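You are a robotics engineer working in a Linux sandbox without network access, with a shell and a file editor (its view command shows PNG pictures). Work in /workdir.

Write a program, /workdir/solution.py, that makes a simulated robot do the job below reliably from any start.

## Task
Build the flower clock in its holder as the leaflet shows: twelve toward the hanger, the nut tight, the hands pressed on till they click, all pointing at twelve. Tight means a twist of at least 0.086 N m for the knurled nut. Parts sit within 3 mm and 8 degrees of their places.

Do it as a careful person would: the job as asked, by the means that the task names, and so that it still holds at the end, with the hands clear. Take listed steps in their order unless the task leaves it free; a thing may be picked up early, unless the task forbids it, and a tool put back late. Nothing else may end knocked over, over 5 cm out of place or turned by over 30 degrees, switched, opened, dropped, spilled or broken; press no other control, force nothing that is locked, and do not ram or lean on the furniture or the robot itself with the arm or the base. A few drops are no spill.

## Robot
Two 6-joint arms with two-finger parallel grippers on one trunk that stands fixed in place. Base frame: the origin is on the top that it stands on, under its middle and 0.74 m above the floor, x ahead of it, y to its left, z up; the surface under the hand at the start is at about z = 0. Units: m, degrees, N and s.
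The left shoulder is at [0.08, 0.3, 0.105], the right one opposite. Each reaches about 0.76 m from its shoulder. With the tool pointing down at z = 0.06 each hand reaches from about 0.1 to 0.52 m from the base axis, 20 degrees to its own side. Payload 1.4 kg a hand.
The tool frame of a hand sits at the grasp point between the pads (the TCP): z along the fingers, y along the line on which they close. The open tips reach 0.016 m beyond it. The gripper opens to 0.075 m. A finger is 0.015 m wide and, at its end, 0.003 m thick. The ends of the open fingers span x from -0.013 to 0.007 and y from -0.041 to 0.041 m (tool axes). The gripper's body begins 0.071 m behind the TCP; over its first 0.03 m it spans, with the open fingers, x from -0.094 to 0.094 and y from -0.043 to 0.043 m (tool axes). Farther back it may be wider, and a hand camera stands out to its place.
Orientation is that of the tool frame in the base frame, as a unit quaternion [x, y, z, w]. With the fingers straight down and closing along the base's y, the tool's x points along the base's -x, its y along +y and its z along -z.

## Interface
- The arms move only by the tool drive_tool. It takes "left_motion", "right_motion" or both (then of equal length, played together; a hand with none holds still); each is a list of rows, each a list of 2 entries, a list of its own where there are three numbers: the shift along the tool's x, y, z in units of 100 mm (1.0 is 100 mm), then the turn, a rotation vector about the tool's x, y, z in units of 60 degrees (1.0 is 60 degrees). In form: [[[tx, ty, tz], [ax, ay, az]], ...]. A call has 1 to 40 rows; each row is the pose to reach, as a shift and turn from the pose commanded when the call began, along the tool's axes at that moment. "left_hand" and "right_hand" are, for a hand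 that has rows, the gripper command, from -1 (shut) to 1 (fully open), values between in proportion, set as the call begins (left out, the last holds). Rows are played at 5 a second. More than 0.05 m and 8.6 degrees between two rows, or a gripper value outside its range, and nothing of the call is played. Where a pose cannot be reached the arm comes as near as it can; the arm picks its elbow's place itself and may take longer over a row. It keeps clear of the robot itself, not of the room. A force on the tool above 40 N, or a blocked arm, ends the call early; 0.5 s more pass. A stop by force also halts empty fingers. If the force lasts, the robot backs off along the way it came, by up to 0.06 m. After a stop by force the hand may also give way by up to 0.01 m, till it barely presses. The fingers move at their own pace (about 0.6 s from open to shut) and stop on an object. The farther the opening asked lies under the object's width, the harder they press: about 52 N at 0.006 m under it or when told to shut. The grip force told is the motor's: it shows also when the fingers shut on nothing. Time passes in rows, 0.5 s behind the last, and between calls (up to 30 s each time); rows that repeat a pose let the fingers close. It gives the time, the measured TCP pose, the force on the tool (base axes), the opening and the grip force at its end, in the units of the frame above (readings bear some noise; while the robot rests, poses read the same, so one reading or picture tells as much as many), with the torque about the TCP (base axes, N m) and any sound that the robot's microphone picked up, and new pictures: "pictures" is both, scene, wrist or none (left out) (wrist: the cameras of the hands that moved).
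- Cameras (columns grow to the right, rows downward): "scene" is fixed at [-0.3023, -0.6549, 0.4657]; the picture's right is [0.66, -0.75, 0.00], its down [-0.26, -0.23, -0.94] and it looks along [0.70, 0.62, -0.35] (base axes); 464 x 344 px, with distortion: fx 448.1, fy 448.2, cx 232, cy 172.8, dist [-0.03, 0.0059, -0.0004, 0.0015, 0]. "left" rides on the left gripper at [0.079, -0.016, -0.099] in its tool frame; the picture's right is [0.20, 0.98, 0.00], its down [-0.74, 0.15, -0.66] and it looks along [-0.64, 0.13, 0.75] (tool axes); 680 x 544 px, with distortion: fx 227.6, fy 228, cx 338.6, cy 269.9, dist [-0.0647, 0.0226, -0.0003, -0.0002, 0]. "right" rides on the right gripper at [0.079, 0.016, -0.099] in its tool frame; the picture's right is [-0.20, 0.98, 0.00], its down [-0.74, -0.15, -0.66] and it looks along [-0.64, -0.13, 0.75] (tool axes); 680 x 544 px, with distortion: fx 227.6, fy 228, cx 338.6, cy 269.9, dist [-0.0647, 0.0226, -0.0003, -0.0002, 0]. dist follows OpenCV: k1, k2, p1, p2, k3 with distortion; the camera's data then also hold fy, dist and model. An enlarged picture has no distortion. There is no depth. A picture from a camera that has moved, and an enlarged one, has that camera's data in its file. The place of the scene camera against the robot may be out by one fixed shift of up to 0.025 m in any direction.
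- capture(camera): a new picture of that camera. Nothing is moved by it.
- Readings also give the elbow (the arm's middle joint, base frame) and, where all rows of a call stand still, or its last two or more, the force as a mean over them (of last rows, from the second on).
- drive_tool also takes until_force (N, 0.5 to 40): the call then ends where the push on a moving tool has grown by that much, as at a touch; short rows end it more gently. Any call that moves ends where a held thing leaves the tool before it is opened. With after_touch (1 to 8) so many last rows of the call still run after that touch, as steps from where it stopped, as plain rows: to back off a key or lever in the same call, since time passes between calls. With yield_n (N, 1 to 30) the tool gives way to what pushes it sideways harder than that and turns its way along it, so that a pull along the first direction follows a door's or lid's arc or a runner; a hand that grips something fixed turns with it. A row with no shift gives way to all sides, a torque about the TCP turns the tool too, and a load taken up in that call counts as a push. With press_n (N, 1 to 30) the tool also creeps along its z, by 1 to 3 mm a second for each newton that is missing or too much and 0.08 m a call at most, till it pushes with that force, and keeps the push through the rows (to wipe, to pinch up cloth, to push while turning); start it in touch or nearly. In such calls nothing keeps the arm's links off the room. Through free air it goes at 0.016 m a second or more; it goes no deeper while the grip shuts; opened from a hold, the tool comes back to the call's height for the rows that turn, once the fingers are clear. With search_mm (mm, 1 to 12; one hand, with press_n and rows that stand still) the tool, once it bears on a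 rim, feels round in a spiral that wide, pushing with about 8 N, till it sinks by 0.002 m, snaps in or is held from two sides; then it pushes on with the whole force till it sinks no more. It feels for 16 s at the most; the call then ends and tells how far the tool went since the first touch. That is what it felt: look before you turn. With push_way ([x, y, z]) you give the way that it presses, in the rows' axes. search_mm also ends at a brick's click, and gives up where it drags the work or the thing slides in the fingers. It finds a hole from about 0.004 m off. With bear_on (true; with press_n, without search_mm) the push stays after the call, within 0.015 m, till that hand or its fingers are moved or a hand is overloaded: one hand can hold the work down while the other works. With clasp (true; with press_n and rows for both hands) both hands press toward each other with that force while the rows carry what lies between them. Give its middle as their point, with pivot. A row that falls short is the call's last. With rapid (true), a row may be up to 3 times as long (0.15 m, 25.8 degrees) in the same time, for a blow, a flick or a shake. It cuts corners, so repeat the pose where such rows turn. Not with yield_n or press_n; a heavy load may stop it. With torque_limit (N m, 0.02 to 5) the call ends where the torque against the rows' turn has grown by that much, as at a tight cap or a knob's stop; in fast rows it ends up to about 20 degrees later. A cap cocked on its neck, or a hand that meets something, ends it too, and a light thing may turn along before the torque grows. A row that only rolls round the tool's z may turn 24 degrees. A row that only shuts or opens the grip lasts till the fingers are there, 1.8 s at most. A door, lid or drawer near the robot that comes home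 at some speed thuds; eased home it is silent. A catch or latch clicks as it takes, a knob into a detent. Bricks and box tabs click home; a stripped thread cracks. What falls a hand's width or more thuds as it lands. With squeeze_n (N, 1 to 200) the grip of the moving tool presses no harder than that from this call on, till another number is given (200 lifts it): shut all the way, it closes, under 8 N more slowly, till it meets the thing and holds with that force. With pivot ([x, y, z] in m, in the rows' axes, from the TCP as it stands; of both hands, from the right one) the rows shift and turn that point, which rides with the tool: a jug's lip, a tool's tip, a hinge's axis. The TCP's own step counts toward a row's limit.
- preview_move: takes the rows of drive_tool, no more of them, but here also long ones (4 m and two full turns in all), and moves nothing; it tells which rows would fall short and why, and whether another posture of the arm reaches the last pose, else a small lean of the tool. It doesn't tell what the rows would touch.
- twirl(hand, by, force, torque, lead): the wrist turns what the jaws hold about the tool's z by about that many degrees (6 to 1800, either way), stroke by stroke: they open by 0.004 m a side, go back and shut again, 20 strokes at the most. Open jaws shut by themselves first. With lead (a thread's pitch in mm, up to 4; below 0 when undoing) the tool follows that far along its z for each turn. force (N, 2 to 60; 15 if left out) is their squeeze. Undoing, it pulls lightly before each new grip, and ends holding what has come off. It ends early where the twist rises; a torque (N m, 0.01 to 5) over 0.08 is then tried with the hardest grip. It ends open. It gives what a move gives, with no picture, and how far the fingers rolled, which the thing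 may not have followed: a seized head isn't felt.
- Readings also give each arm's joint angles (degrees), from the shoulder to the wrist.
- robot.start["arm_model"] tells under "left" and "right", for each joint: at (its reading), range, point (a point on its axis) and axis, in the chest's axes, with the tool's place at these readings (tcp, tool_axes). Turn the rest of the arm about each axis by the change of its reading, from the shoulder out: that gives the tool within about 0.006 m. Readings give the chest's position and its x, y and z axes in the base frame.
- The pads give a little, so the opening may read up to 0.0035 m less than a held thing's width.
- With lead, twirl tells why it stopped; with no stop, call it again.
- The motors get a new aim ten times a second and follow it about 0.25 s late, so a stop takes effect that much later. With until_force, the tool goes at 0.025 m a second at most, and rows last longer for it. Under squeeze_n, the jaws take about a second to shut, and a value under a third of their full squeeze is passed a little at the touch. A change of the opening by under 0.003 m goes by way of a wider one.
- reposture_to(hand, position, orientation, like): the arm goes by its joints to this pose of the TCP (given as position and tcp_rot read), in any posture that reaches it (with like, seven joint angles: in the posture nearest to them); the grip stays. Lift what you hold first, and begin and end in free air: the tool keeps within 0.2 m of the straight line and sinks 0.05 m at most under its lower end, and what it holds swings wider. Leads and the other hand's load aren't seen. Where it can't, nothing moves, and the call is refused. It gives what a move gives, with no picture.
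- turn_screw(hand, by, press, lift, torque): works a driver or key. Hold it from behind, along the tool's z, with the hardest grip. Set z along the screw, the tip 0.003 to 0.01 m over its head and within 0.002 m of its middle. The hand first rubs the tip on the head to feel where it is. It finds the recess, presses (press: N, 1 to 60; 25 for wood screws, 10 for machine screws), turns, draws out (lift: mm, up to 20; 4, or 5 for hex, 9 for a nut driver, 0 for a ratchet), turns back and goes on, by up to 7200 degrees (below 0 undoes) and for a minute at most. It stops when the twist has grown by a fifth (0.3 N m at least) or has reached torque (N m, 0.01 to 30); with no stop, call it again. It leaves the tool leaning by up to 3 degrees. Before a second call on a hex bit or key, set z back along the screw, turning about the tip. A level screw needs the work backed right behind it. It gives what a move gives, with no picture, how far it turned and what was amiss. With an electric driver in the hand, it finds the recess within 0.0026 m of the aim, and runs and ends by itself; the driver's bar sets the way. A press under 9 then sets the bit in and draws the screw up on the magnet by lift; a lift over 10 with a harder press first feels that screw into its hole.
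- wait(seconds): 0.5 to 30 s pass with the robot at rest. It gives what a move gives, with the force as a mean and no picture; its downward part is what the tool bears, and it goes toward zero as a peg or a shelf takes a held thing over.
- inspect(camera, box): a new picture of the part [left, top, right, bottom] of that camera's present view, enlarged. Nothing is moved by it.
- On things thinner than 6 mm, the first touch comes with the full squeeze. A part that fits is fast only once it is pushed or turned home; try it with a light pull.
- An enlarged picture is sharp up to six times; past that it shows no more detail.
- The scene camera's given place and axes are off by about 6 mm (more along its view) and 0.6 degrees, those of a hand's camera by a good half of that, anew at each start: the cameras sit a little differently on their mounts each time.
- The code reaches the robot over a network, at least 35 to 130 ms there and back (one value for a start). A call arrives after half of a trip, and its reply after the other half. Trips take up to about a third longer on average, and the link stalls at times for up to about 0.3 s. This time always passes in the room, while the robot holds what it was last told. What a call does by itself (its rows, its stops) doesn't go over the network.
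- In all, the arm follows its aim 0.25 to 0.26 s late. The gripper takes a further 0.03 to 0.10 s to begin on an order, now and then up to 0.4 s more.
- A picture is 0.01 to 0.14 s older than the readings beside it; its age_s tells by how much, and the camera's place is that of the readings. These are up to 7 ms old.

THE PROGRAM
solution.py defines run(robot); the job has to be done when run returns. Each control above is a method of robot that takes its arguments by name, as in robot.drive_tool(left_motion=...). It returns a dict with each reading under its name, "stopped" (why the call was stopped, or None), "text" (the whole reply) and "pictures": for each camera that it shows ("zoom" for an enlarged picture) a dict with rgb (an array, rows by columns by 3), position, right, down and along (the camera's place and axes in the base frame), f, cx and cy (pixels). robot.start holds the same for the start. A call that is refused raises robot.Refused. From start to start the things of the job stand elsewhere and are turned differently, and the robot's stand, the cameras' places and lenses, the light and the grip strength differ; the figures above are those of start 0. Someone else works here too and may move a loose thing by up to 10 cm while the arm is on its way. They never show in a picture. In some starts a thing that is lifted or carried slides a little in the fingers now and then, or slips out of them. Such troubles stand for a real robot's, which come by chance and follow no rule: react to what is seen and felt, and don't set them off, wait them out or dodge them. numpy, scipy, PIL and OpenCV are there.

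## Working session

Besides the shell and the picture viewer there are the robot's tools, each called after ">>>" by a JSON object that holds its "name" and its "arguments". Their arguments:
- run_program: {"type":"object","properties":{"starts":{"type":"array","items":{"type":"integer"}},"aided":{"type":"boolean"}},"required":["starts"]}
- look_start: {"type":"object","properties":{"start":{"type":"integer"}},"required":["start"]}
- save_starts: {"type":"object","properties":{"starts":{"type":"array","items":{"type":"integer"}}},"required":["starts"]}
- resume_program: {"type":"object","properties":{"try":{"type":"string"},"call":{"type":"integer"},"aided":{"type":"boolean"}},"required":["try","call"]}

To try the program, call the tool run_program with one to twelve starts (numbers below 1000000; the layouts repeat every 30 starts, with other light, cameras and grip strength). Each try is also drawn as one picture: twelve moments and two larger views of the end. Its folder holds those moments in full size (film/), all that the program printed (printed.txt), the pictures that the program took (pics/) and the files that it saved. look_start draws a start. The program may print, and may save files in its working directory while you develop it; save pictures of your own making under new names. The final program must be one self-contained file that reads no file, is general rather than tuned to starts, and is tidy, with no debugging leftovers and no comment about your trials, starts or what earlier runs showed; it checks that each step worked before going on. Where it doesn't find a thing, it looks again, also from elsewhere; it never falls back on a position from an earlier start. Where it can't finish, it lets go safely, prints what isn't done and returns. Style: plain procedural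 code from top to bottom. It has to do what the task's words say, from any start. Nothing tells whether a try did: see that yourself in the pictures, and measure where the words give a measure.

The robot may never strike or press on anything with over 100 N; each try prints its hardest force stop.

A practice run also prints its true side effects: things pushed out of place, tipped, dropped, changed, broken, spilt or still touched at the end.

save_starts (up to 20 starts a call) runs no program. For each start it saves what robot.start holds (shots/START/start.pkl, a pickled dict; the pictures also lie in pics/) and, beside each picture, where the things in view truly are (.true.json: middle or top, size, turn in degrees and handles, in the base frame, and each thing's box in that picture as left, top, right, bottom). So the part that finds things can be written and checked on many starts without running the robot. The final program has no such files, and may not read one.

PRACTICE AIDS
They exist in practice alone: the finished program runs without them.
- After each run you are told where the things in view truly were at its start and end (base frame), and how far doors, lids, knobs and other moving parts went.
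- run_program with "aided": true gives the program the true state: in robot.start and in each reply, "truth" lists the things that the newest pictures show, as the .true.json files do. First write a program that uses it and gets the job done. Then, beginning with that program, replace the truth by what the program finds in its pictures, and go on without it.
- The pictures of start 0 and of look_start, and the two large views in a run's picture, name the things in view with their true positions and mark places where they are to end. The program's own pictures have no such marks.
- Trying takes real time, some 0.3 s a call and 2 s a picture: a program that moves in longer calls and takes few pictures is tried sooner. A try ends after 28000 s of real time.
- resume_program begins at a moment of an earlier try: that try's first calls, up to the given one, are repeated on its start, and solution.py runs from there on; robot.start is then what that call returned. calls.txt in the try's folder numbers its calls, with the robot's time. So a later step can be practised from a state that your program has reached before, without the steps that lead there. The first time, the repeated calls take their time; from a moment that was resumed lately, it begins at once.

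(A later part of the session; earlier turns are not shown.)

```bash
cd /workdir && ls && ls runs | tail -20 && wc -l src/* && cat src/a_geom.py src/b_shapes.py
```

```text
dev
pics
runs
shots
solution.py
src
start0
tmp
002_start1
003_start8
004_start0
005_start0
006_start0
007_start0
007_start10
007_start2
007_start3
008_start0
008_start2
008_start3
008_start4
009_start0
009_start2
010_start0
011_start0
012_start0
  309 src/a_geom.py
  190 src/b_shapes.py
  382 src/c_vision.py
  192 src/d_motion.py
  295 src/e_plan.py
  234 src/f_tasks.py
   15 src/z_run.py
 1617 total
"""Builds the flower clock: hanger, gasket, spacer, dial, washer, nut, then the three hands.

The arms are soft and their readings are off by millimetres, so all fits are steered by the hand
cameras.  Outlines of known shapes are matched in the pictures, and a Kalman filter keeps the arms'
errors and the poses of all things.  Lengths are in metres and joint angles in degrees.
"""
import cv2
import numpy as np
from scipy.spatial import ConvexHull
from scipy.spatial.transform import Rotation

MM = 0.001
DEG = np.pi / 180
SIDE = {"left": 1, "right": -1}
OTHER = {"left": "right", "right": "left"}

W = {}  # all that is known in this run: readings, commands, the filter and the things


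class Unfinished(Exception):
    """A step could not be done."""


# ---------------------------------------------------------------- poses

def rx(a):
    c, s = np.cos(a * DEG), np.sin(a * DEG)
    return np.array([[1, 0, 0], [0, c, -s], [0, s, c]])


def ry(a):
    c, s = np.cos(a * DEG), np.sin(a * DEG)
    return np.array([[c, 0, s], [0, 1, 0], [-s, 0, c]])


def rz(a):
    c, s = np.cos(a * DEG), np.sin(a * DEG)
    return np.array([[c, -s, 0], [s, c, 0], [0, 0, 1]])


def pose(p=(0, 0, 0), R=None):
    T = np.eye(4)
    T[:3, 3] = p
    if R is not None:
        T[:3, :3] = R
    return T


def inv(T):
    return pose(-T[:3, :3].T @ T[:3, 3], T[:3, :3].T)


def to_pose(v):
    return pose(v[:3], cv2.Rodrigues(np.array(v[3:6], float))[0])


def to_vector(T):
    R = T[:3, :3]
    a = np.array([R[2, 1] - R[1, 2], R[0, 2] - R[2, 0], R[1, 0] - R[0, 1]]) / 2
    s = np.linalg.norm(a)
    return np.r_[T[:3, 3], a * (np.arctan2(s, (np.trace(R) - 1) / 2) / s if s > 1e-12 else 1)]


def apply(T, P):
    return np.asarray(P, float) @ T[:3, :3].T + T[:3, 3]


def lifted(T, dz):
    return pose((0, 0, dz)) @ T


def wrap(a):
    return (a + 180) % 360 - 180


def yaw_of(T):
    return np.arctan2(T[1, 0], T[0, 0]) / DEG


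def tilt_of(T):
    return np.arccos(np.clip(T[2, 2], -1, 1)) / DEG


def downward(yaw, lean=0.0):
    """Fingers down and closing level, their tips leaning toward the heading yaw."""
    return rz(yaw) @ ry(180 - lean)


# ---------------------------------------------------------------- the arm

LOW = np.array([-148, -88, 22, -88, 2, -118.0])
HIGH = np.array([173, 118, 175, 88, 178, 118.0])
UPPER_ARM, FOREARM, WRIST = 0.264, np.array([0.245, 0, 0.06]), 0.074
TCP_OFFSET = np.array([0.044, 0, 0.1663])


def arm_base(hand):
    return np.array([0.06, 0.3 * SIDE[hand], 0.105])


def chain(hand, q):
    """The tool's pose, and a point and the axis of each joint from the shoulder's pitch on."""
    s = SIDE[hand]
    R = rz(-s * q[0])
    p = arm_base(hand) + R @ [0.02, 0, 0]
    joints = [(p, R[:, 1])]
    R = R @ ry(q[1])
    p = p + R[:, 2] * UPPER_ARM
    joints.append((p, R[:, 1]))
    R = R @ ry(q[2] - 90)
    p = p + R @ FOREARM
    joints.append((p, R[:, 1]))
    R = R @ ry(q[3])
    p = p + R[:, 0] * WRIST
    joints.append((p, s * R[:, 2]))
    R = R @ rz(s * (q[4] - 90))
    joints.append((p, -s * R[:, 0]))
    R = R @ rx(-s * q[5]) @ ry(90)
    return pose(p + R @ TCP_OFFSET, R), joints


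def forward(hand, q):
    return chain(hand, q)[0]


def inverse(hand, T):
    """Joint angles for a tool pose, or None where it is too far."""
    s = SIDE[hand]
    w = T[:3, 3] - T[:3, :3] @ TCP_OFFSET - arm_base(hand)
    heading = np.arctan2(w[1], w[0]) / DEG
    M = rz(-heading) @ T[:3, :3] @ ry(-90)
    pitch = np.arctan2(-M[2, 0], M[0, 0])
    u = np.hypot(w[0], w[1]) - 0.02 - WRIST * np.cos(pitch)
    v = w[2] + WRIST * np.sin(pitch)
    fore = np.linalg.norm(FOREARM)
    k = (u * u + v * v - UPPER_ARM ** 2 - fore ** 2) / (2 * UPPER_ARM * fore)
    if abs(k) > 1:
        return None
    bend = np.arccos(k)
    shoulder = (np.arctan2(u, v) - np.arctan2(fore * np.sin(bend), UPPER_ARM + fore * k)) / DEG
    elbow = (bend + np.arctan2(FOREARM[2], FOREARM[0])) / DEG
    return np.array([-s * heading, shoulder, elbow, wrap(pitch / DEG - shoulder - elbow + 90),
                     90 + s * np.arcsin(np.clip(M[1, 0], -1, 1)) / DEG,
                     -s * np.arctan2(-M[1, 2], M[1, 1]) / DEG])


def joint_room(q):
    return -99.0 if q is None else min((q - LOW).min(), (HIGH - q).min())


def gravity_load(hand, q):
    """Rough torques of the links' weight on the joints from the shoulder's pitch on."""
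    T, joints = chain(hand, q)
    P = np.array([p for p, _ in joints])
    A = np.array([a for _, a in joints])
    centres = np.vstack([(P[:3] + P[1:4]) / 2, P[3], apply(T, [-0.03, 0, -0.09])])
    weights = 9.8 * np.array([1.4, 1.0, 0.47, 0.4, 0.7])
    beyond = np.triu(np.ones((5, 5))) * weights
    lever = beyond @ centres - beyond.sum(1)[:, None] * P
    return lever[:, 0] * A[:, 1] - lever[:, 1] * A[:, 0]


def read_pose(hand):
    r = W["read"]
    return pose(r[hand + "_position"], Rotation.from_quat(r[hand + "_tcp_rot"]).as_matrix())


def read_joints(hand):
    q = inverse(hand, read_pose(hand))
    told = np.delete(np.array(W["read"][hand + "_joint angles"], float), 2)
    return told if q is None or np.abs(q - told).max() > 8 else q


def opening(hand):
    return W["read"][hand + "_width"]


# ---------------------------------------------------------------- the filter

# Per arm: joint offsets, sag under load, place of the foot, place of the tool, and a part that
# holds only near the posture in which it was seen.
PASSING = np.array([0.6 * MM] * 3 + [0.2 * DEG] * 3)
ARM_SIGMA = np.r_[[2.0] * 6, 0.15, 0.2, 0.8, 0.8, 1.5, [4 * MM] * 3, [0.7 * DEG] * 2,
                  [0.6 * MM] * 3, [0.3 * DEG] * 3, PASSING]
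ARM_AT = {"left": 0, "right": len(ARM_SIGMA)}


def start_filter(names):
    n = 2 * len(ARM_SIGMA)
    W["at"] = {name: n + 6 * k for k, name in enumerate(names)}
    W["x"] = np.zeros(n + 6 * len(names))
    W["P"] = np.diag(np.r_[ARM_SIGMA, ARM_SIGMA, np.zeros(6 * len(names))] ** 2)
    W["things"] = {}
    W["last_seen"] = {hand: read_joints(hand) for hand in SIDE}


def arm_slots(hand):
    return np.arange(len(ARM_SIGMA)) + ARM_AT[hand]


def thing_slots(name):
    return np.arange(6) + W["at"][name]


def tool_pose(hand, q=None, x=None):
    """Where the tool truly is at these joint readings."""
    q = read_joints(hand) if q is None else q
    e = (W["x"] if x is None else x)[arm_slots(hand)]
    T = forward(hand, q + e[:6] + np.r_[0, e[6:11] * gravity_load(hand, q)])
    foot = pose(arm_base(hand))
    return foot @ to_pose(np.r_[e[11:16], 0]) @ inv(foot) @ T @ to_pose(e[16:22] + e[22:28])


def joints_for(hand, T):
    """The joint readings at which the tool truly is at T, or None."""
    aim = T
    for _ in range(5):
        q = inverse(hand, aim)
        if q is None:
            aim = pose((arm_base(hand) - aim[:3, 3]) * 0.02) @ aim
            continue
        miss = inv(tool_pose(hand, q)) @ T
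        aim = aim @ miss
    return inverse(hand, aim) if q is not None else None


def thing_pose(name, x=None):
    thing = W["things"][name]
    T = thing["origin"] @ to_pose((W["x"] if x is None else x)[thing_slots(name)])
    if thing["on"] in SIDE:
        return tool_pose(thing["on"], None, x) @ T
    return thing_pose(thing["on"], x) @ T if thing["on"] else T


def slots_behind(name):
    if name in SIDE:
        return arm_slots(name)
    if name is None:
        return np.zeros(0, int)
    return np.r_[thing_slots(name), slots_behind(W["things"][name]["on"])]


def frame(name, x=None):
    if name in SIDE:
        return tool_pose(name, None, x)
    return np.eye(4) if name is None else thing_pose(name, x)


def relative(a, b):
    """The pose of b seen from a, and how it changes (in b's axes) with the filter's state."""
    T = inv(frame(a)) @ frame(b)
    H = np.zeros((6, len(W["x"])))
    for i in np.setxor1d(slots_behind(a), slots_behind(b)):
        x = W["x"].copy()
        x[i] += 1e-5
        H[:, i] = to_vector(inv(T) @ inv(frame(a, x)) @ frame(b, x)) / 1e-5
    return T, H


def spread(side, up, tilt, turn):
    """Standard deviations of a pose, from millimetres and degrees."""
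    return np.array([side * MM, side * MM, up * MM, tilt * DEG, tilt * DEG, turn * DEG])


def suppose(name, on, T, sigma):
    """Forgets what was known of a thing and takes it to be about at T on another."""
    i = thing_slots(name)
    W["things"][name] = {"on": on, "origin": T}
    W["x"][i] = 0
    W["P"][i, :] = W["P"][:, i] = 0
    W["P"][i, i] = sigma ** 2


def doubt(name, sigma):
    i = thing_slots(name)
    W["P"][i, i] += sigma ** 2


def hand_over(name, on):
    """From now on the thing moves with another thing or with a hand."""
    T, H = relative(on, name)
    i = thing_slots(name)
    F = np.eye(len(W["x"]))
    F[i] = H
    W["P"] = F @ W["P"] @ F.T
    W["x"][i] = 0
    W["things"][name] = {"on": on, "origin": T}


def fade(hand, least=0.0):
    """What was learnt of an arm's error near one posture fades as the arm moves on."""
    q = read_joints(hand)
    keep = np.exp(-least - np.linalg.norm((q - W["last_seen"][hand]) * [1, 1, 1, 0.7, 0.5, 0.3]) / 25)
    i = arm_slots(hand)[-6:]
    W["x"][i] *= keep
    W["P"][i, :] *= keep
    W["P"][:, i] *= keep
    W["P"][i, i] += (1 - keep ** 2) * PASSING ** 2
    W["last_seen"][hand] = q


def learn(H, shift, information):
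    """Takes in a relative pose that was fitted with the filter's own prediction as its prior."""
    P = W["P"]
    C = H @ P @ H.T + 1e-14 * np.eye(6)
    W["x"] = W["x"] + P @ H.T @ np.linalg.solve(C, shift)
    P = P - P @ H.T @ np.linalg.solve(np.eye(6) + information @ C, information) @ H @ P
    W["P"] = (P + P.T) / 2


# ---------------------------------------------------------------- shapes

# A part's origin is the middle of its hole's lower end; its x points to twelve.
# radius, height, radius of the hole, height of the seat on the clock, board, place on it (all mm)
PARTS = {
    "steel hanger": (15.0, 1.0, 4.4, 56.0, "dial board", (-59, 75, 20)),
    "rubber gasket": (11.8, 2.5, 5.0, 57.0, "dial board", (70, 75, 20)),
    "dial spacer": (19.5, 8.0, 4.4, 59.5, None, None),
    "flowered dial": (60.0, 1.2, 4.3, 67.5, "dial board", (-35, -50, 63)),
    "brass washer": (9.2, 1.6, 4.7, 68.7, "hands board", (0, 85, 20)),
    "knurled nut": (9.1, 8.0, 5.0, 70.3, "hands board", (-60, 85, 20)),
    "hour hand": (6.0, 5.0, 3.0, 80.0, "hands board", (-45, 30, 20)),
    "minute hand": (6.0, 5.0, 2.1, 85.0, "hands board", (-45, -30, 20)),
    "second hand": (6.0, 6.0, 0.0, 90.0, "hands board", (-45, -90, 20)),
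}
RADIUS, HEIGHT, HOLE, SEAT = ({name: row[k] * MM for name, row in PARTS.items()} for k in range(4))
FIXTURES = ("holder", "movement", "dial board", "hands board")
# Half of a pointer's outline as (length, half width), and the height of its upper face
POINTER = {
    "hour hand": np.array([[6, 2.4], [22, 3.6], [32, 0.3]]) * MM,
    "minute hand": np.array([[6, 1.8], [32, 2.8], [46, 0.3]]) * MM,
    "second hand": np.array([[6, 0.9], [33, 1.4], [49, 0.3]]) * MM,
}
POINTER_TOP = 2.4 * MM
HANGER_CORNERS = np.array([[40, 3, 12], [-6, 7, 8], [-6, -7, 8], [40, -3, 12]]) * MM  # x, y, radius
DIAL_DOTS = np.array([rz(30 * hour)[:2, 0] * 0.05 for hour in range(12) if hour % 3])
# Steps of the movement's shaft: radius, foot, top
SHAFT = np.array([[3.9, 56, 80], [2.6, 80, 85], [1.7, 85, 90], [0.9, 90, 94]]) * MM
SHAFT_TIP = SHAFT[-1, 2]
BOARD = np.array([110, 120, 8]) * MM
PLATE, BLOCK, CASE = np.array([[65, 65, 7.4], [39.2, 39.2, 48.4], [28, 28, 55.2]]) * MM
# Corners of a finger: tool x, distance behind its pad, tool z
FINGER = np.array([[5.26, 0, 16], [5.91, 2.74, 16.91], [6.06, 7.64, -11.33], [6.59, 21.65, -46],
                   [-5.07, 0, 16], [-17.76, 0, 2.13], [-40.59, 1.62, -23.46]]) * MM
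TIP = 16 * MM
FULL_OPENING = 0.075


def box_corners(low, high):
    return np.array([[x, y, z] for x in (low[0], high[0]) for y in (low[1], high[1]) for z in (low[2], high[2])])


def slab_corners(size, foot=0.0):
    return box_corners((-size[0], -size[1], foot), size)


def disc_corners(radius, low, high, at=(0, 0)):
    a = np.arange(16) * np.pi / 8
    return np.array([[at[0] + radius * np.cos(t), at[1] + radius * np.sin(t), z] for t in a for z in (low, high)])


def faces(corners):
    return np.unique(ConvexHull(corners).equations.round(7), axis=0)


def solids_of(name):
    """Convex pieces of a thing, as far as they hide others."""
    if name == "holder":
        return [slab_corners(BLOCK)]
    if name == "movement":
        return [slab_corners(CASE, BLOCK[2])] + [disc_corners(*step) for step in SHAFT]
    if name == "dial board":
        return [disc_corners(0.012, 0, 0.063, np.array(PARTS["flowered dial"][5]) * MM)]
    if name == "hands board":
        return []
    if name == "steel hanger":
        return [np.vstack([disc_corners(r, 0, HEIGHT[name], (x, y)) for x, y, r in HANGER_CORNERS])]
    pieces = [disc_corners(RADIUS[name], 0, HEIGHT[name])]
    if name in POINTER:
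        pieces.append([[x, s * y, z] for x, y in POINTER[name] for s in (1, -1) for z in (POINTER_TOP - MM, POINTER_TOP)])
    return pieces


SOLIDS = {name: [faces(c) for c in solids_of(name)] for name in (*FIXTURES, *PARTS)}
FINGER_PIECES = [np.vstack([FINGER[[0, 1, 2, 4, 5]], np.array([[6, 0, -12], [-5, 2.5, 16]]) * MM]),
                 np.vstack([FINGER[[2, 3, 5, 6]], np.array([[6, 0, -11], [8, 0, -60], [8, 27, -56], [8, 20, -72],
                                                            [-65, 0, -50], [-65, 12, -60]]) * MM])]
FINGER_SOLIDS = {s: [faces(c * [1, s, 1]) for c in FINGER_PIECES] for s in (1, -1)}
PALM_SOLID = faces(box_corners((-0.085, -0.047, -0.2), (0.008, 0.047, -0.058)))
PALM = [box_corners((-0.094, -0.045, -0.12), (0.01, 0.045, -0.071)), box_corners((-0.08, -0.036, -0.2), (-0.008, 0.036, -0.12)),
        box_corners((-0.01, -0.03, -0.125), (0.094, 0.03, -0.084))]
PALM_SOLIDS = [faces(corners) for corners in PALM]


def balls(points, radius):
    return np.c_[points, np.full(len(points), radius)]


def link_balls(hand, q):
    """Balls that cover an arm: those of its foot and upper arm, and those from the elbow to the wrist."""
    shoulder, elbow, wrist, swivel, _ = (p for p, _ in chain(hand, q)[1])
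    foot = arm_base(hand) * [1, 1, 0.3]
    return (balls(np.vstack([foot, np.linspace(shoulder, elbow, 7)]), 0.042),
            balls(np.vstack([np.linspace(elbow, wrist, 7), swivel]), 0.04))


def finger_corners(width):
    return np.vstack([c * [1, s, 1] + [0, s * width / 2, 0] for c in FINGER_PIECES for s in (1, -1)])


def line(a, b, n, margin=0.06):
    """Points of an outline, each with its direction."""
    a, b = np.array(a, float), np.array(b, float)
    t = np.linspace(margin, 1 - margin, n)[:, None]
    return np.hstack([a + (b - a) * t, np.tile((b - a) / np.linalg.norm(b - a), (n, 1))])


def arc(radius, z, start, end, n, at=(0, 0)):
    a = start + (end - start) * (np.arange(n) + 0.5) / n
    c, s, o = np.cos(a), np.sin(a), np.zeros(n)
    return np.c_[at[0] + radius * c, at[1] + radius * s, o + z, -s, c, o]


def ring_points(radius, z, n, at=(0, 0)):
    return arc(radius, z, 0, 2 * np.pi, n, at)[:, :3]


def slab_outline(size, foot, eye, n, upright=False, lower=True):
    x, y, top = size
    corners = [(x, y), (-x, y), (-x, -y), (x, -y)]
    facing = [eye[1] > y, eye[0] < -x, eye[1] < -y, eye[0] > x]
    parts = []
    for i in range(4):
        a, b = corners[i], corners[(i + 1) % 4]
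        if lower or not facing[i]:
            z = foot if facing[i] else top
            parts.append(line((*a, z), (*b, z), n))
        if upright and facing[i] != facing[i - 1]:
            parts.append(line((*a, top), (*a, foot), n // 2, 0.15) if facing[i] else line((*a, foot), (*a, top), n // 2, 0.15))
    return np.vstack(parts)


def flanks(radius, low, high, eye, n):
    """The two upright lines that bound a cylinder as seen from the eye."""
    toward = np.arctan2(eye[1], eye[0])
    half = np.arccos(min(radius / max(np.hypot(eye[0], eye[1]), 1e-6), 1))
    feet = [radius * np.array([np.cos(a), np.sin(a)]) for a in (toward + half, toward - half)]
    return np.vstack([line((*foot, low), (*foot, high), n, 0.1) for foot in feet])


def marked(points, bluer=0):
    """Adds whether the inside of the outline is bluer (1) or warmer (-1) than the outside; 0 is either."""
    return np.c_[points, np.full(len(points), bluer)]


def outline(name, eye):
    """The edges of a thing that show from the eye, all in the thing's own frame."""
    near = np.arctan2(eye[1], eye[0])
    if name in ("dial board", "hands board"):
        return marked(slab_outline(BOARD, 0, eye, 40), 1)
    if name == "holder":
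        block = slab_outline(BLOCK, PLATE[2], eye, 20, upright=True)
        behind = eye + (block[:, :3] - eye) * ((eye[2] - PLATE[2]) / (eye[2] - block[:, 2]))[:, None]
        on_plate = np.abs(behind[:, :2]).max(1) < PLATE[0] - 3 * MM
        return np.vstack([marked(slab_outline(PLATE, 0, eye, 24), 1), marked(block[on_plate], -1)])
    if name == "movement":
        edges = [flanks(r, low + 0.5 * MM, top - MM, eye, n) for (r, low, top), n in zip(SHAFT, (14, 4, 4, 3))]
        edges.append(arc(SHAFT[1, 0], SHAFT[1, 1], near - 1.1, near + 1.1, 7))
        return marked(np.vstack(edges))
    radius, height = RADIUS[name], HEIGHT[name]
    if name == "steel hanger":
        z = height / 2
        edges = [line((-0.006, s * radius, z), (0.04, s * radius, z), 14) for s in (1, -1)]
        edges += [line((-0.014, -0.007, z), (-0.014, 0.007, z), 6), line((0.052, -0.003, z), (0.052, 0.003, z), 3)]
        edges += [arc(r, z, k * np.pi / 2, (k + 1) * np.pi / 2, 6, (x, y)) for k, (x, y, r) in enumerate(HANGER_CORNERS)]
        edges += [arc(HOLE[name], height, 0, 2 * np.pi, 16), arc(HOLE[name], height, 0.7, 2 * np.pi - 0.7, 12, (0.038, 0))]
        return marked(np.vstack(edges))
    n = 60 if name == "flowered dial" else 20
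    edges = [arc(radius, 0, near - 1.5, near + 1.5, n), arc(radius, height, near + 1.5, near + 2 * np.pi - 1.5, n)]
    if HOLE[name]:
        edges.append(arc(HOLE[name], height, 0, 2 * np.pi, 16))
    if name == "flowered dial":
        edges += [arc(1.8 * MM, height, 0, 2 * np.pi, 6, dot) for dot in DIAL_DOTS]
    if name in POINTER:
        shape = POINTER[name]
        edges[1] = edges[1][(edges[1][:, 0] < 0) | (np.abs(edges[1][:, 1]) > shape[0, 1] + MM)]
        for a, b in zip(shape, shape[1:]):
            edges += [line((a[0], s * a[1], POINTER_TOP - 0.4 * MM), (b[0], s * b[1], POINTER_TOP - 0.4 * MM), 9, 0.1) for s in (1, -1)]
    return marked(np.vstack(edges))


def finger_outline(hand, width):
    edges = []
    for s in (1, -1):
        P = np.c_[FINGER[:, 0], s * (width / 2 + FINGER[:, 1]), FINGER[:, 2]]
        edges += [line(P[a], P[b], n, margin) for a, b, n, margin in
                  [(0, 1, 3, 0.3), (1, 2, 14, 0.1), (2, 3, 14, 0.1), (0, 4, 6, 0.2), (4, 5, 10, 0.1), (5, 6, 8, 0.1)]]
    return marked(np.vstack(edges))
```

```bash
cd /workdir && cat src/c_vision.py
```

```text
# ---------------------------------------------------------------- pictures

WIDE_F = 227.6


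def call(control, **arguments):
    reply = getattr(W["robot"], control)(**arguments)
    if "left_position" in reply:
        W["read"] = reply
    return reply


def nominal_mount(hand):
    """The hand camera in the tool's frame, as built."""
    s = SIDE[hand]
    along = np.array([-0.6432, 0.1328 * s, 0.7541])
    along /= np.linalg.norm(along)
    right = np.array([0.2025 * s, 0.9793, 0])
    right -= along * (right @ along)
    right /= np.linalg.norm(right)
    return pose((0.079, -0.0163 * s, -0.0987), np.c_[right, np.cross(along, right), along])


def camera_pose(hand):
    return tool_pose(hand) @ W["mount"][hand]


def project(lens, P):
    """Pixels of points that are given in the camera's frame."""
    z = np.maximum(P[..., 2], 1e-3)
    x, y = P[..., 0] / z, P[..., 1] / z
    if "dist" in lens:
        k1, k2, p1, p2 = lens["dist"][:4]
        r2 = np.minimum(x * x + y * y, 5)
        k = 1 + k1 * r2 + k2 * r2 * r2
        x, y = x * k + 2 * p1 * x * y + p2 * (r2 + 2 * x * x), y * k + p1 * (r2 + 2 * y * y) + 2 * p2 * x * y
    return np.stack([lens["cx"] + lens["f"] * x, lens["cy"] + lens.get("fy", lens["f"]) * y], -1)


def prepared(hand, picture):
    picture = dict(picture, hand=hand, zoom=picture["f"] / W["lens"][hand]["f"])
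    picture["image"] = cv2.GaussianBlur(picture["rgb"].astype(np.float32), (0, 0), 0.7)
    return picture


def wide_picture(hand):
    fade(hand, 0.02)
    return prepared(hand, call("capture", camera=hand)["pictures"][hand])


def close_picture(hand, point, span):
    """An enlarged picture that is about span metres wide at a point."""
    fade(hand, 0.02)
    lens = W["lens"][hand]
    P = apply(inv(camera_pose(hand)), point)
    size = np.array(lens["rgb"].shape[1::-1])
    half = np.clip(span * lens["f"] / max(P[2], 0.02), 114, 500) / 2 * np.array([1, 0.8])
    middle = np.clip(project(lens, P), half, size - half - 1)
    box = [int(v) for v in (*(middle - half), *(middle + half))]
    return prepared(hand, call("inspect", camera=hand, box=box)["pictures"]["zoom"])


def blueness(rgb):
    return 300 * (rgb[..., 2] - rgb[..., 0]) / (rgb.sum(-1) + 20)


def sample(image, pixels):
    flat = pixels.reshape(-1, pixels.shape[-2], 2).astype(np.float32)
    values = np.concatenate([cv2.remap(image, part, None, cv2.INTER_LINEAR, borderMode=cv2.BORDER_REPLICATE)
                             for part in np.array_split(flat, len(flat) // 30000 + 1)])
    return values.reshape(pixels.shape[:-1] + image.shape[2:])


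def in_frame(picture, pixels, margin=4):
    height, width = picture["rgb"].shape[:2]
    u, v = pixels[..., 0], pixels[..., 1]
    return (u > margin) & (u < width - margin) & (v > margin) & (v < height - margin)


def crosses(solid, eye, points, margin):
    """Which of the rays from the points to the eye run through a convex solid."""
    depth = points @ solid[:, :3].T + solid[:, 3] - margin
    rate = eye @ solid[:, :3].T + solid[:, 3] - margin - depth
    t = -depth / np.where(np.abs(rate) < 1e-12, 1e-12, rate)
    return np.where(rate < 0, t, 0).max(1).clip(0) < np.where(rate >= 0, t, 1).min(1).clip(None, 1)


def hidden(hand, points, own=None, eye=None):
    """Which points are hidden from a hand's camera by the arms or by the things known.

    With eye, the camera is taken to be there, clear of its own gripper.
    """
    sides = list(SIDE) if eye is None else [OTHER[hand]]
    eye = camera_pose(hand)[:3, 3] if eye is None else eye
    pieces = []
    for side in sides:
        T, grown = tool_pose(side), 0.7 * MM if side == hand else 2 * MM
        pieces += [(T, solid, grown) for solid in ([PALM_SOLID] if side == hand else PALM_SOLIDS)]
        pieces += [(T @ pose((0, s * opening(side) / 2, 0)), solid, grown) for s in (1, -1) for solid in FINGER_SOLIDS[s]]
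    for name in W["things"]:
        T = thing_pose(name)
        pieces += [(T, solid, -0.4 * MM if name == own else 0.3 * MM) for solid in SOLIDS[name]]
    out = np.zeros(len(points), bool)
    for T, solid, grown in pieces:
        back = inv(T)
        out |= crosses(solid, apply(back, eye), apply(back, points), grown)
    rays = points - eye
    for ball in np.vstack(link_balls(OTHER[hand], read_joints(OTHER[hand]))):
        nearest = rays * np.clip(rays @ (ball[:3] - eye) / (rays * rays).sum(1), 0, 1)[:, None]
        out |= np.linalg.norm(eye + nearest - ball[:3], axis=1) < ball[3]
    return out


# ---------------------------------------------------------------- matching outlines

def outline_pixels(picture, T, edges):
    """Pixels and outward normals of an outline, and how far each point moves along its normal as T varies."""
    points = edges[:, :3]
    pixels = project(picture, apply(T, points))
    along = project(picture, apply(T, points + 1e-5 * edges[:, 3:6])) - pixels
    normals = np.c_[-along[:, 1], along[:, 0]] / (np.linalg.norm(along, axis=1, keepdims=True) + 1e-12)
    slide = np.stack([((project(picture, apply(T, points + 1e-5 * e)) - pixels) * normals).sum(1) / 1e-5 for e in np.eye(3)], 1)
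    return pixels, normals, np.hstack([slide, np.cross(points, slide)])


def contrast(inner, outer, bluer):
    """How much two colours look like the two sides of an edge."""
    plain = np.linalg.norm(inner - outer, axis=-1) * 130 / (np.maximum(inner, outer).mean(-1) + 40)
    return np.where(bluer == 0, plain, bluer * (blueness(inner) - blueness(outer)))


def nearest_edges(picture, pixels, normals, bluer, reach):
    """For each point, how far along its normal the best edge within reach lies, and its strength."""
    steps = np.arange(-np.ceil(reach.max()) - 1.5, np.ceil(reach.max()) + 1.6, 0.5)
    line_up = pixels[:, None] + steps[:, None] * normals[:, None]
    across = np.c_[normals[:, 1], -normals[:, 0]][:, None]
    colours = sum(sample(picture["image"], line_up + k * across) for k in (-1.2, 0, 1.2)) / 3
    strength = contrast(colours[:, :-4], colours[:, 4:], bluer[:, None])
    sharp = np.linalg.norm(colours[:, :-4] - colours[:, 4:], axis=-1)
    steps, rows = steps[2:-2], np.arange(len(pixels))
    peaks = (strength >= np.roll(strength, 1, 1)) & (strength >= np.roll(strength, -1, 1))
    peaks[:, [0, -1]] = False
    ratio = steps / reach[:, None]
    worth = np.where(peaks & (np.abs(ratio) <= 1), np.sqrt(strength.clip(0)) * np.exp(-0.7 * ratio ** 2), 0)
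    best = worth.argmax(1)
    found = np.where(worth[rows, best] > 0, strength[rows, best], 0)
    best = np.where(np.abs(np.arange(len(steps)) - best[:, None]) <= 2, sharp, 0).argmax(1).clip(1, len(steps) - 2)
    a, b, c = (sharp[rows, best + k] for k in (-1, 0, 1))
    return steps[best] + 0.25 * np.clip((a - c) / np.minimum(a - 2 * b + c, -1e-6), -2, 2), found


def best_shift(picture, T, edges, C):
    """Slides an outline over the picture as far as its uncertainty allows; gives the likeliest change of pose."""
    pixels, normals, _ = outline_pixels(picture, T, edges)
    middle = edges[:, :3].mean(0)
    G = np.stack([(project(picture, apply(T @ to_pose(1e-5 * e), middle)) - project(picture, apply(T, middle))) / 1e-5
                  for e in np.eye(6)], 1)
    S = G @ C @ G.T + 0.3 * np.eye(2)
    reach = np.minimum(3.5 * np.sqrt(np.diag(S)), 150)
    step = max(1.0, reach.max() / 22)
    grid = np.stack(np.meshgrid(*[np.arange(-np.ceil(r / step), np.ceil(r / step) + 1) * step for r in reach]), -1).reshape(-1, 2)
    image = picture["image"] if step < 1.5 else cv2.GaussianBlur(picture["image"], (0, 0), step / 2)
    at, gap = pixels + grid[:, None], max(1.5, step) * normals
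    across = np.c_[gap[:, 1], -gap[:, 0]]
    score = contrast(sample(image, at - gap), sample(image, at + gap), edges[:, 6])
    score -= contrast(sample(image, at - across), sample(image, at + across), 0) * (edges[:, 6] == 0)
    score = np.tanh(score / 20).mean(1) - 0.006 * ((grid @ np.linalg.inv(S)) * grid).sum(1)
    return C @ G.T @ np.linalg.solve(S, grid[score.argmax()])


def match(picture, T, C, edges_at, noise):
    """Fits an outline's pose near T, whose covariance is C.

    Gives the change of pose, the information gained, and the share of the outline that was found.
    """
    scale = picture["zoom"] ** 0.6
    edges = edges_at(T)
    if len(edges) < 10:
        return np.zeros(6), np.zeros((6, 6)), 0.0
    change = best_shift(picture, T, edges, C)
    prior = np.linalg.inv(C + 1e-14 * np.eye(6))
    J = outline_pixels(picture, T, edges)[2]
    loose = np.linalg.inv(prior + J.T @ J / len(J) / (2 * scale) ** 2)
    wide = np.percentile(np.sqrt(((J @ C) * J).sum(1)), 80)
    for k, reach in enumerate(np.geomspace(np.clip(wide, 2.5 * scale, 16), 1.3 * scale, 7 if wide > 4 * scale else 4)):
        if k in (0, 2):
            edges = edges_at(T @ to_pose(change))
            if len(edges) < 10:
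                return np.zeros(6), np.zeros((6, 6)), 0.0
        pixels, normals, J = outline_pixels(picture, T @ to_pose(change), edges)
        offset, strength = nearest_edges(picture, pixels, normals, edges[:, 6], np.full(len(edges), reach))
        trust = np.clip((strength - 3) / 10, 0, 1) / (noise * scale) ** 2
        step = np.zeros(6)
        for _ in range(5):
            miss = offset - J @ step
            weight = trust / (1 + (miss / (0.45 * reach)) ** 2) ** 2
            information = J.T @ (J * weight[:, None])
            step = np.linalg.solve(information + prior, J.T @ (weight * offset) - prior @ change)
        change = to_vector(to_pose(change) @ to_pose(step))
    return change, information, np.mean((np.abs(offset - J @ step) < 0.7 * scale) & (strength > 5))


def visible_outline(picture, name, T):
    """The part of a thing's outline that shows in a picture when the thing is at T in the camera's frame."""
    edges = outline(name, inv(T)[:3, 3])
    P = apply(T, edges[:, :3])
    edges = edges[in_frame(picture, project(picture, P), 6) & (P[:, 2] > 0.03) & (np.hypot(P[:, 0], P[:, 1]) < 1.7 * P[:, 2])]
    return edges[~hidden(picture["hand"], apply(thing_pose(name), edges[:, :3]), name)]


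def see(picture, name, least=0.5):
    """Looks for a thing where it is expected; if enough of it is found, the filter learns from that."""
    hand = picture["hand"]
    T, H = relative(hand, name)
    C = H @ W["P"] @ H.T
    change, information, share = match(picture, inv(W["mount"][hand]) @ T, C,
                                       lambda at: visible_outline(picture, name, at), 0.8)
    surprise = change @ np.linalg.solve(C + 1e-14 * np.eye(6), change)
    found = share >= least and surprise < 50
    if found:
        learn(H, change, information)
    W["last_match"] = share, surprise
    return found


def find_twelve(picture):
    """Turns the dial, as it is known, to where its yellow twelve shows; tells whether that was found."""
    name = "flowered dial"
    T, angles = thing_pose(name), np.arange(360)
    points = apply(T, np.stack([ring_points(r, HEIGHT[name], 360) for r in np.linspace(0.046, 0.054, 7)]))
    pixels = project(picture, apply(inv(camera_pose(picture["hand"])), points))
    shown = in_frame(picture, pixels) & ~hidden(picture["hand"], points.reshape(-1, 3), name).reshape(7, -1)
    colours = sample(picture["image"], pixels)
    yellow = (np.clip(colours[..., :2].min(-1) - 1.25 * colours[..., 2] - 15, 0, None) * shown).mean(0)
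    window = np.abs(wrap(angles[:, None] - angles)) <= 11
    peak = (window @ yellow).argmax()
    if (window @ yellow)[peak] < 25 or shown.mean(0)[window[peak]].min() < 0.8:
        return False
    turn = peak + 0.5 + np.average(wrap(angles - peak), weights=yellow * window[peak])
    if abs(wrap(turn)) > 2:
        hand_over(name, W["things"][name]["on"])
        W["things"][name]["origin"] = W["things"][name]["origin"] @ pose(R=rz(turn))
        doubt(name, spread(0.5, 0, 0.5, 1.5))
    return True


def find_mount(hand, picture):
    """Corrects the camera's place on the gripper by the outline of the open fingers."""
    edges = finger_outline(hand, FULL_OPENING)
    T = inv(W["mount"][hand])
    edges = edges[in_frame(picture, project(picture, apply(T, edges[:, :3])), 12)]
    C = W["mount_doubt"][hand]
    change, information, share = match(picture, T, C, lambda at: edges, 0.6)
    if share > 0.6:
        W["mount"][hand] = inv(T @ to_pose(change))
        W["mount_doubt"][hand] = np.linalg.inv(np.linalg.inv(C) + information)
    return share > 0.6


def start_cameras():
    W["lens"] = {hand: W["robot"].start["pictures"][hand] for hand in SIDE}
    W["mount"] = {hand: nominal_mount(hand) for hand in SIDE}
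    W["mount_doubt"] = {}
    sigma = np.r_[2.5 * MM, 2.5 * MM, 4.5 * MM, [0.25 * DEG] * 3]
    for hand, T in W["mount"].items():
        A = np.stack([to_vector(T @ to_pose(1e-5 * e) @ inv(T)) / 1e-5 for e in np.eye(6)], 1)
        W["mount_doubt"][hand] = A @ np.diag(sigma ** 2) @ A.T


# ---------------------------------------------------------------- finding the boards and the holder

def frame_points(half_x, half_y, z, n):
    return slab_outline((half_x, half_y, z), z, (0, 0, 1), n)[:, :3]


def fixture_pattern(name):
    """Points about a fixture, each with whether it is painted (1) or bare wood (-1)."""
    if name == "holder":
        rings = [(frame_points(0.054, 0.054, PLATE[2], 6), 1), (frame_points(0.08, 0.08, 0, 6), -0.7),
                 (frame_points(0.018, 0.018, CASE[2], 3), 1), (frame_points(0.038, 0.038, 0.036, 4), -1)]
    else:
        rings = [(frame_points(BOARD[0] - 0.014, BOARD[1] - 0.014, BOARD[2], 8), 1),
                 (frame_points(0.05, 0.06, BOARD[2], 3), 1), (frame_points(BOARD[0] + 0.014, BOARD[1] + 0.014, 0, 8), -1)]
    return np.vstack([p for p, _ in rings]), np.concatenate([np.full(len(p), float(v)) for p, v in rings])


def gripper_mask(picture):
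    """True where the picture shows the hand's own gripper."""
    hand = picture["hand"]
    mask = np.zeros(picture["rgb"].shape[:2], np.uint8)
    pieces = [c * [1, s, 1] + [0, s * opening(hand) / 2, 0] for c in FINGER_PIECES for s in (1, -1)]
    pieces.append(box_corners((-0.085, -0.055, -0.13), (0.008, 0.055, -0.058)))
    lens = {key: picture[key] for key in ("f", "cx", "cy")}
    for corners in pieces:
        P = apply(inv(W["mount"][hand]), corners)
        cv2.fillConvexPoly(mask, cv2.convexHull(project(lens, P).astype(np.int32)), 1)
    return cv2.dilate(mask, np.ones((7, 7), np.uint8)) > 0


def paint_map(picture):
    """1 where the picture is bluer than the table's wood, -1 on wood, 0 where the gripper is."""
    blue = cv2.GaussianBlur(blueness(picture["image"]), (0, 0), 1.5)
    free = ~gripper_mask(picture)
    wood = np.percentile(blue[:len(blue) // 2][free[:len(blue) // 2]], 25)
    return (np.clip((blue - wood - 42) / 15, -1, 1) * free).astype(np.float32)


def fixture_guesses(picture, name, ys):
    """The likeliest places of a fixture in a wide picture, best first."""
    points, kinds = fixture_pattern(name)
    paint, back = paint_map(picture), inv(camera_pose(picture["hand"]))
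    places = np.array([[x, y, 0] for x in np.arange(0.16, 0.52, 0.01) for y in np.arange(*ys, 0.01)])
    guesses = []
    for yaw in np.arange(-16, 17, 8) if name == "holder" else np.arange(-48, 49, 6):
        P = apply(back, places[:, None] + points @ rz(yaw).T)
        pixels = project(picture, P)
        score = (sample(paint, pixels) * (in_frame(picture, pixels) & (P[..., 2] > 0.03))) @ kinds / np.abs(kinds).sum()
        guesses += [(score[i], pose(places[i], rz(yaw))) for i in np.argsort(-score)[:8]]
    kept = []
    for score, T in sorted(guesses, key=lambda g: -g[0]):
        if score > 0.3 and all(np.linalg.norm(T[:3, 3] - K[:3, 3]) > 0.025 for K in kept):
            kept.append(T)
    return kept[:3]


def peg_pose(name):
    return pose(np.array(PARTS[name][5]) * MM)


def find_fixture(picture, name, ys):
    """Searches a wide picture for a fixture, and expects what belongs on it to be there."""
    for T in fixture_guesses(picture, name, ys):
        suppose(name, None, T, spread(10, 0.05, 0.02, 4))
        if name == "holder":
            suppose("movement", name, np.eye(4), spread(0.4, 0.15, 0.1, 0.7))
        riders = [part for part, row in PARTS.items() if row[4] == name]
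        for part in riders:
            suppose(part, name, peg_pose(part), spread(0.7, 0.1, 0.3, 1.5))
        if see(picture, name, 0.6):
            return True
        for thing in [name, *riders, *["movement"] * (name == "holder")]:
            del W["things"][thing]
    return False



# ---------------------------------------------------------------- finding loose parts

def ground(points):
    """The height of the table, or of the board or plate on it, under points."""
    height = np.zeros(len(points))
    for name, size in (("dial board", BOARD), ("hands board", BOARD), ("holder", PLATE)):
        if name in W["things"]:
            height[(np.abs(apply(inv(thing_pose(name)), points)[:, :2]) < size[:2]).all(1)] = size[2]
    return height


def find_spacer(picture):
    """Searches a wide picture for the dark disc of the spacer."""
    name, hand = "dial spacer", picture["hand"]
    W["things"].pop(name, None)
    places = np.array([[x, y, 0] for x in np.arange(0.04, 0.56, 0.005) for y in np.arange(-0.6, 0.65, 0.005)])
    places[:, 2] = ground(places)
    back = inv(camera_pose(hand))
    P = apply(back, places)
    places = places[in_frame(picture, project(picture, P), 15) & (P[:, 2] > 0.05) & (np.linalg.norm(P, axis=1) < 0.55)]
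    light = np.log(picture["image"].mean(2) + 8)
    inner, outer = (sample(light, project(picture, apply(back, places[:, None] + ring)))
                    for ring in (ring_points(0.012, HEIGHT[name], 12), ring_points(0.029, 0.004, 12)))
    score = np.percentile(outer, 25, axis=1) - np.percentile(inner, 90, axis=1)
    for _ in range(4):
        best = score.argmax()
        if score[best] < 0.2:
            break
        if not hidden(hand, places[best] + ring_points(0.012, 0.009, 6)).mean() > 0.4:
            suppose(name, None, pose(places[best]), spread(4, 1.5, 2, 0.1))
            if see(picture, name, 0.55):
                return True
            del W["things"][name]
        score[np.linalg.norm(places - places[best], axis=1) < 0.02] = 0
    return False
```

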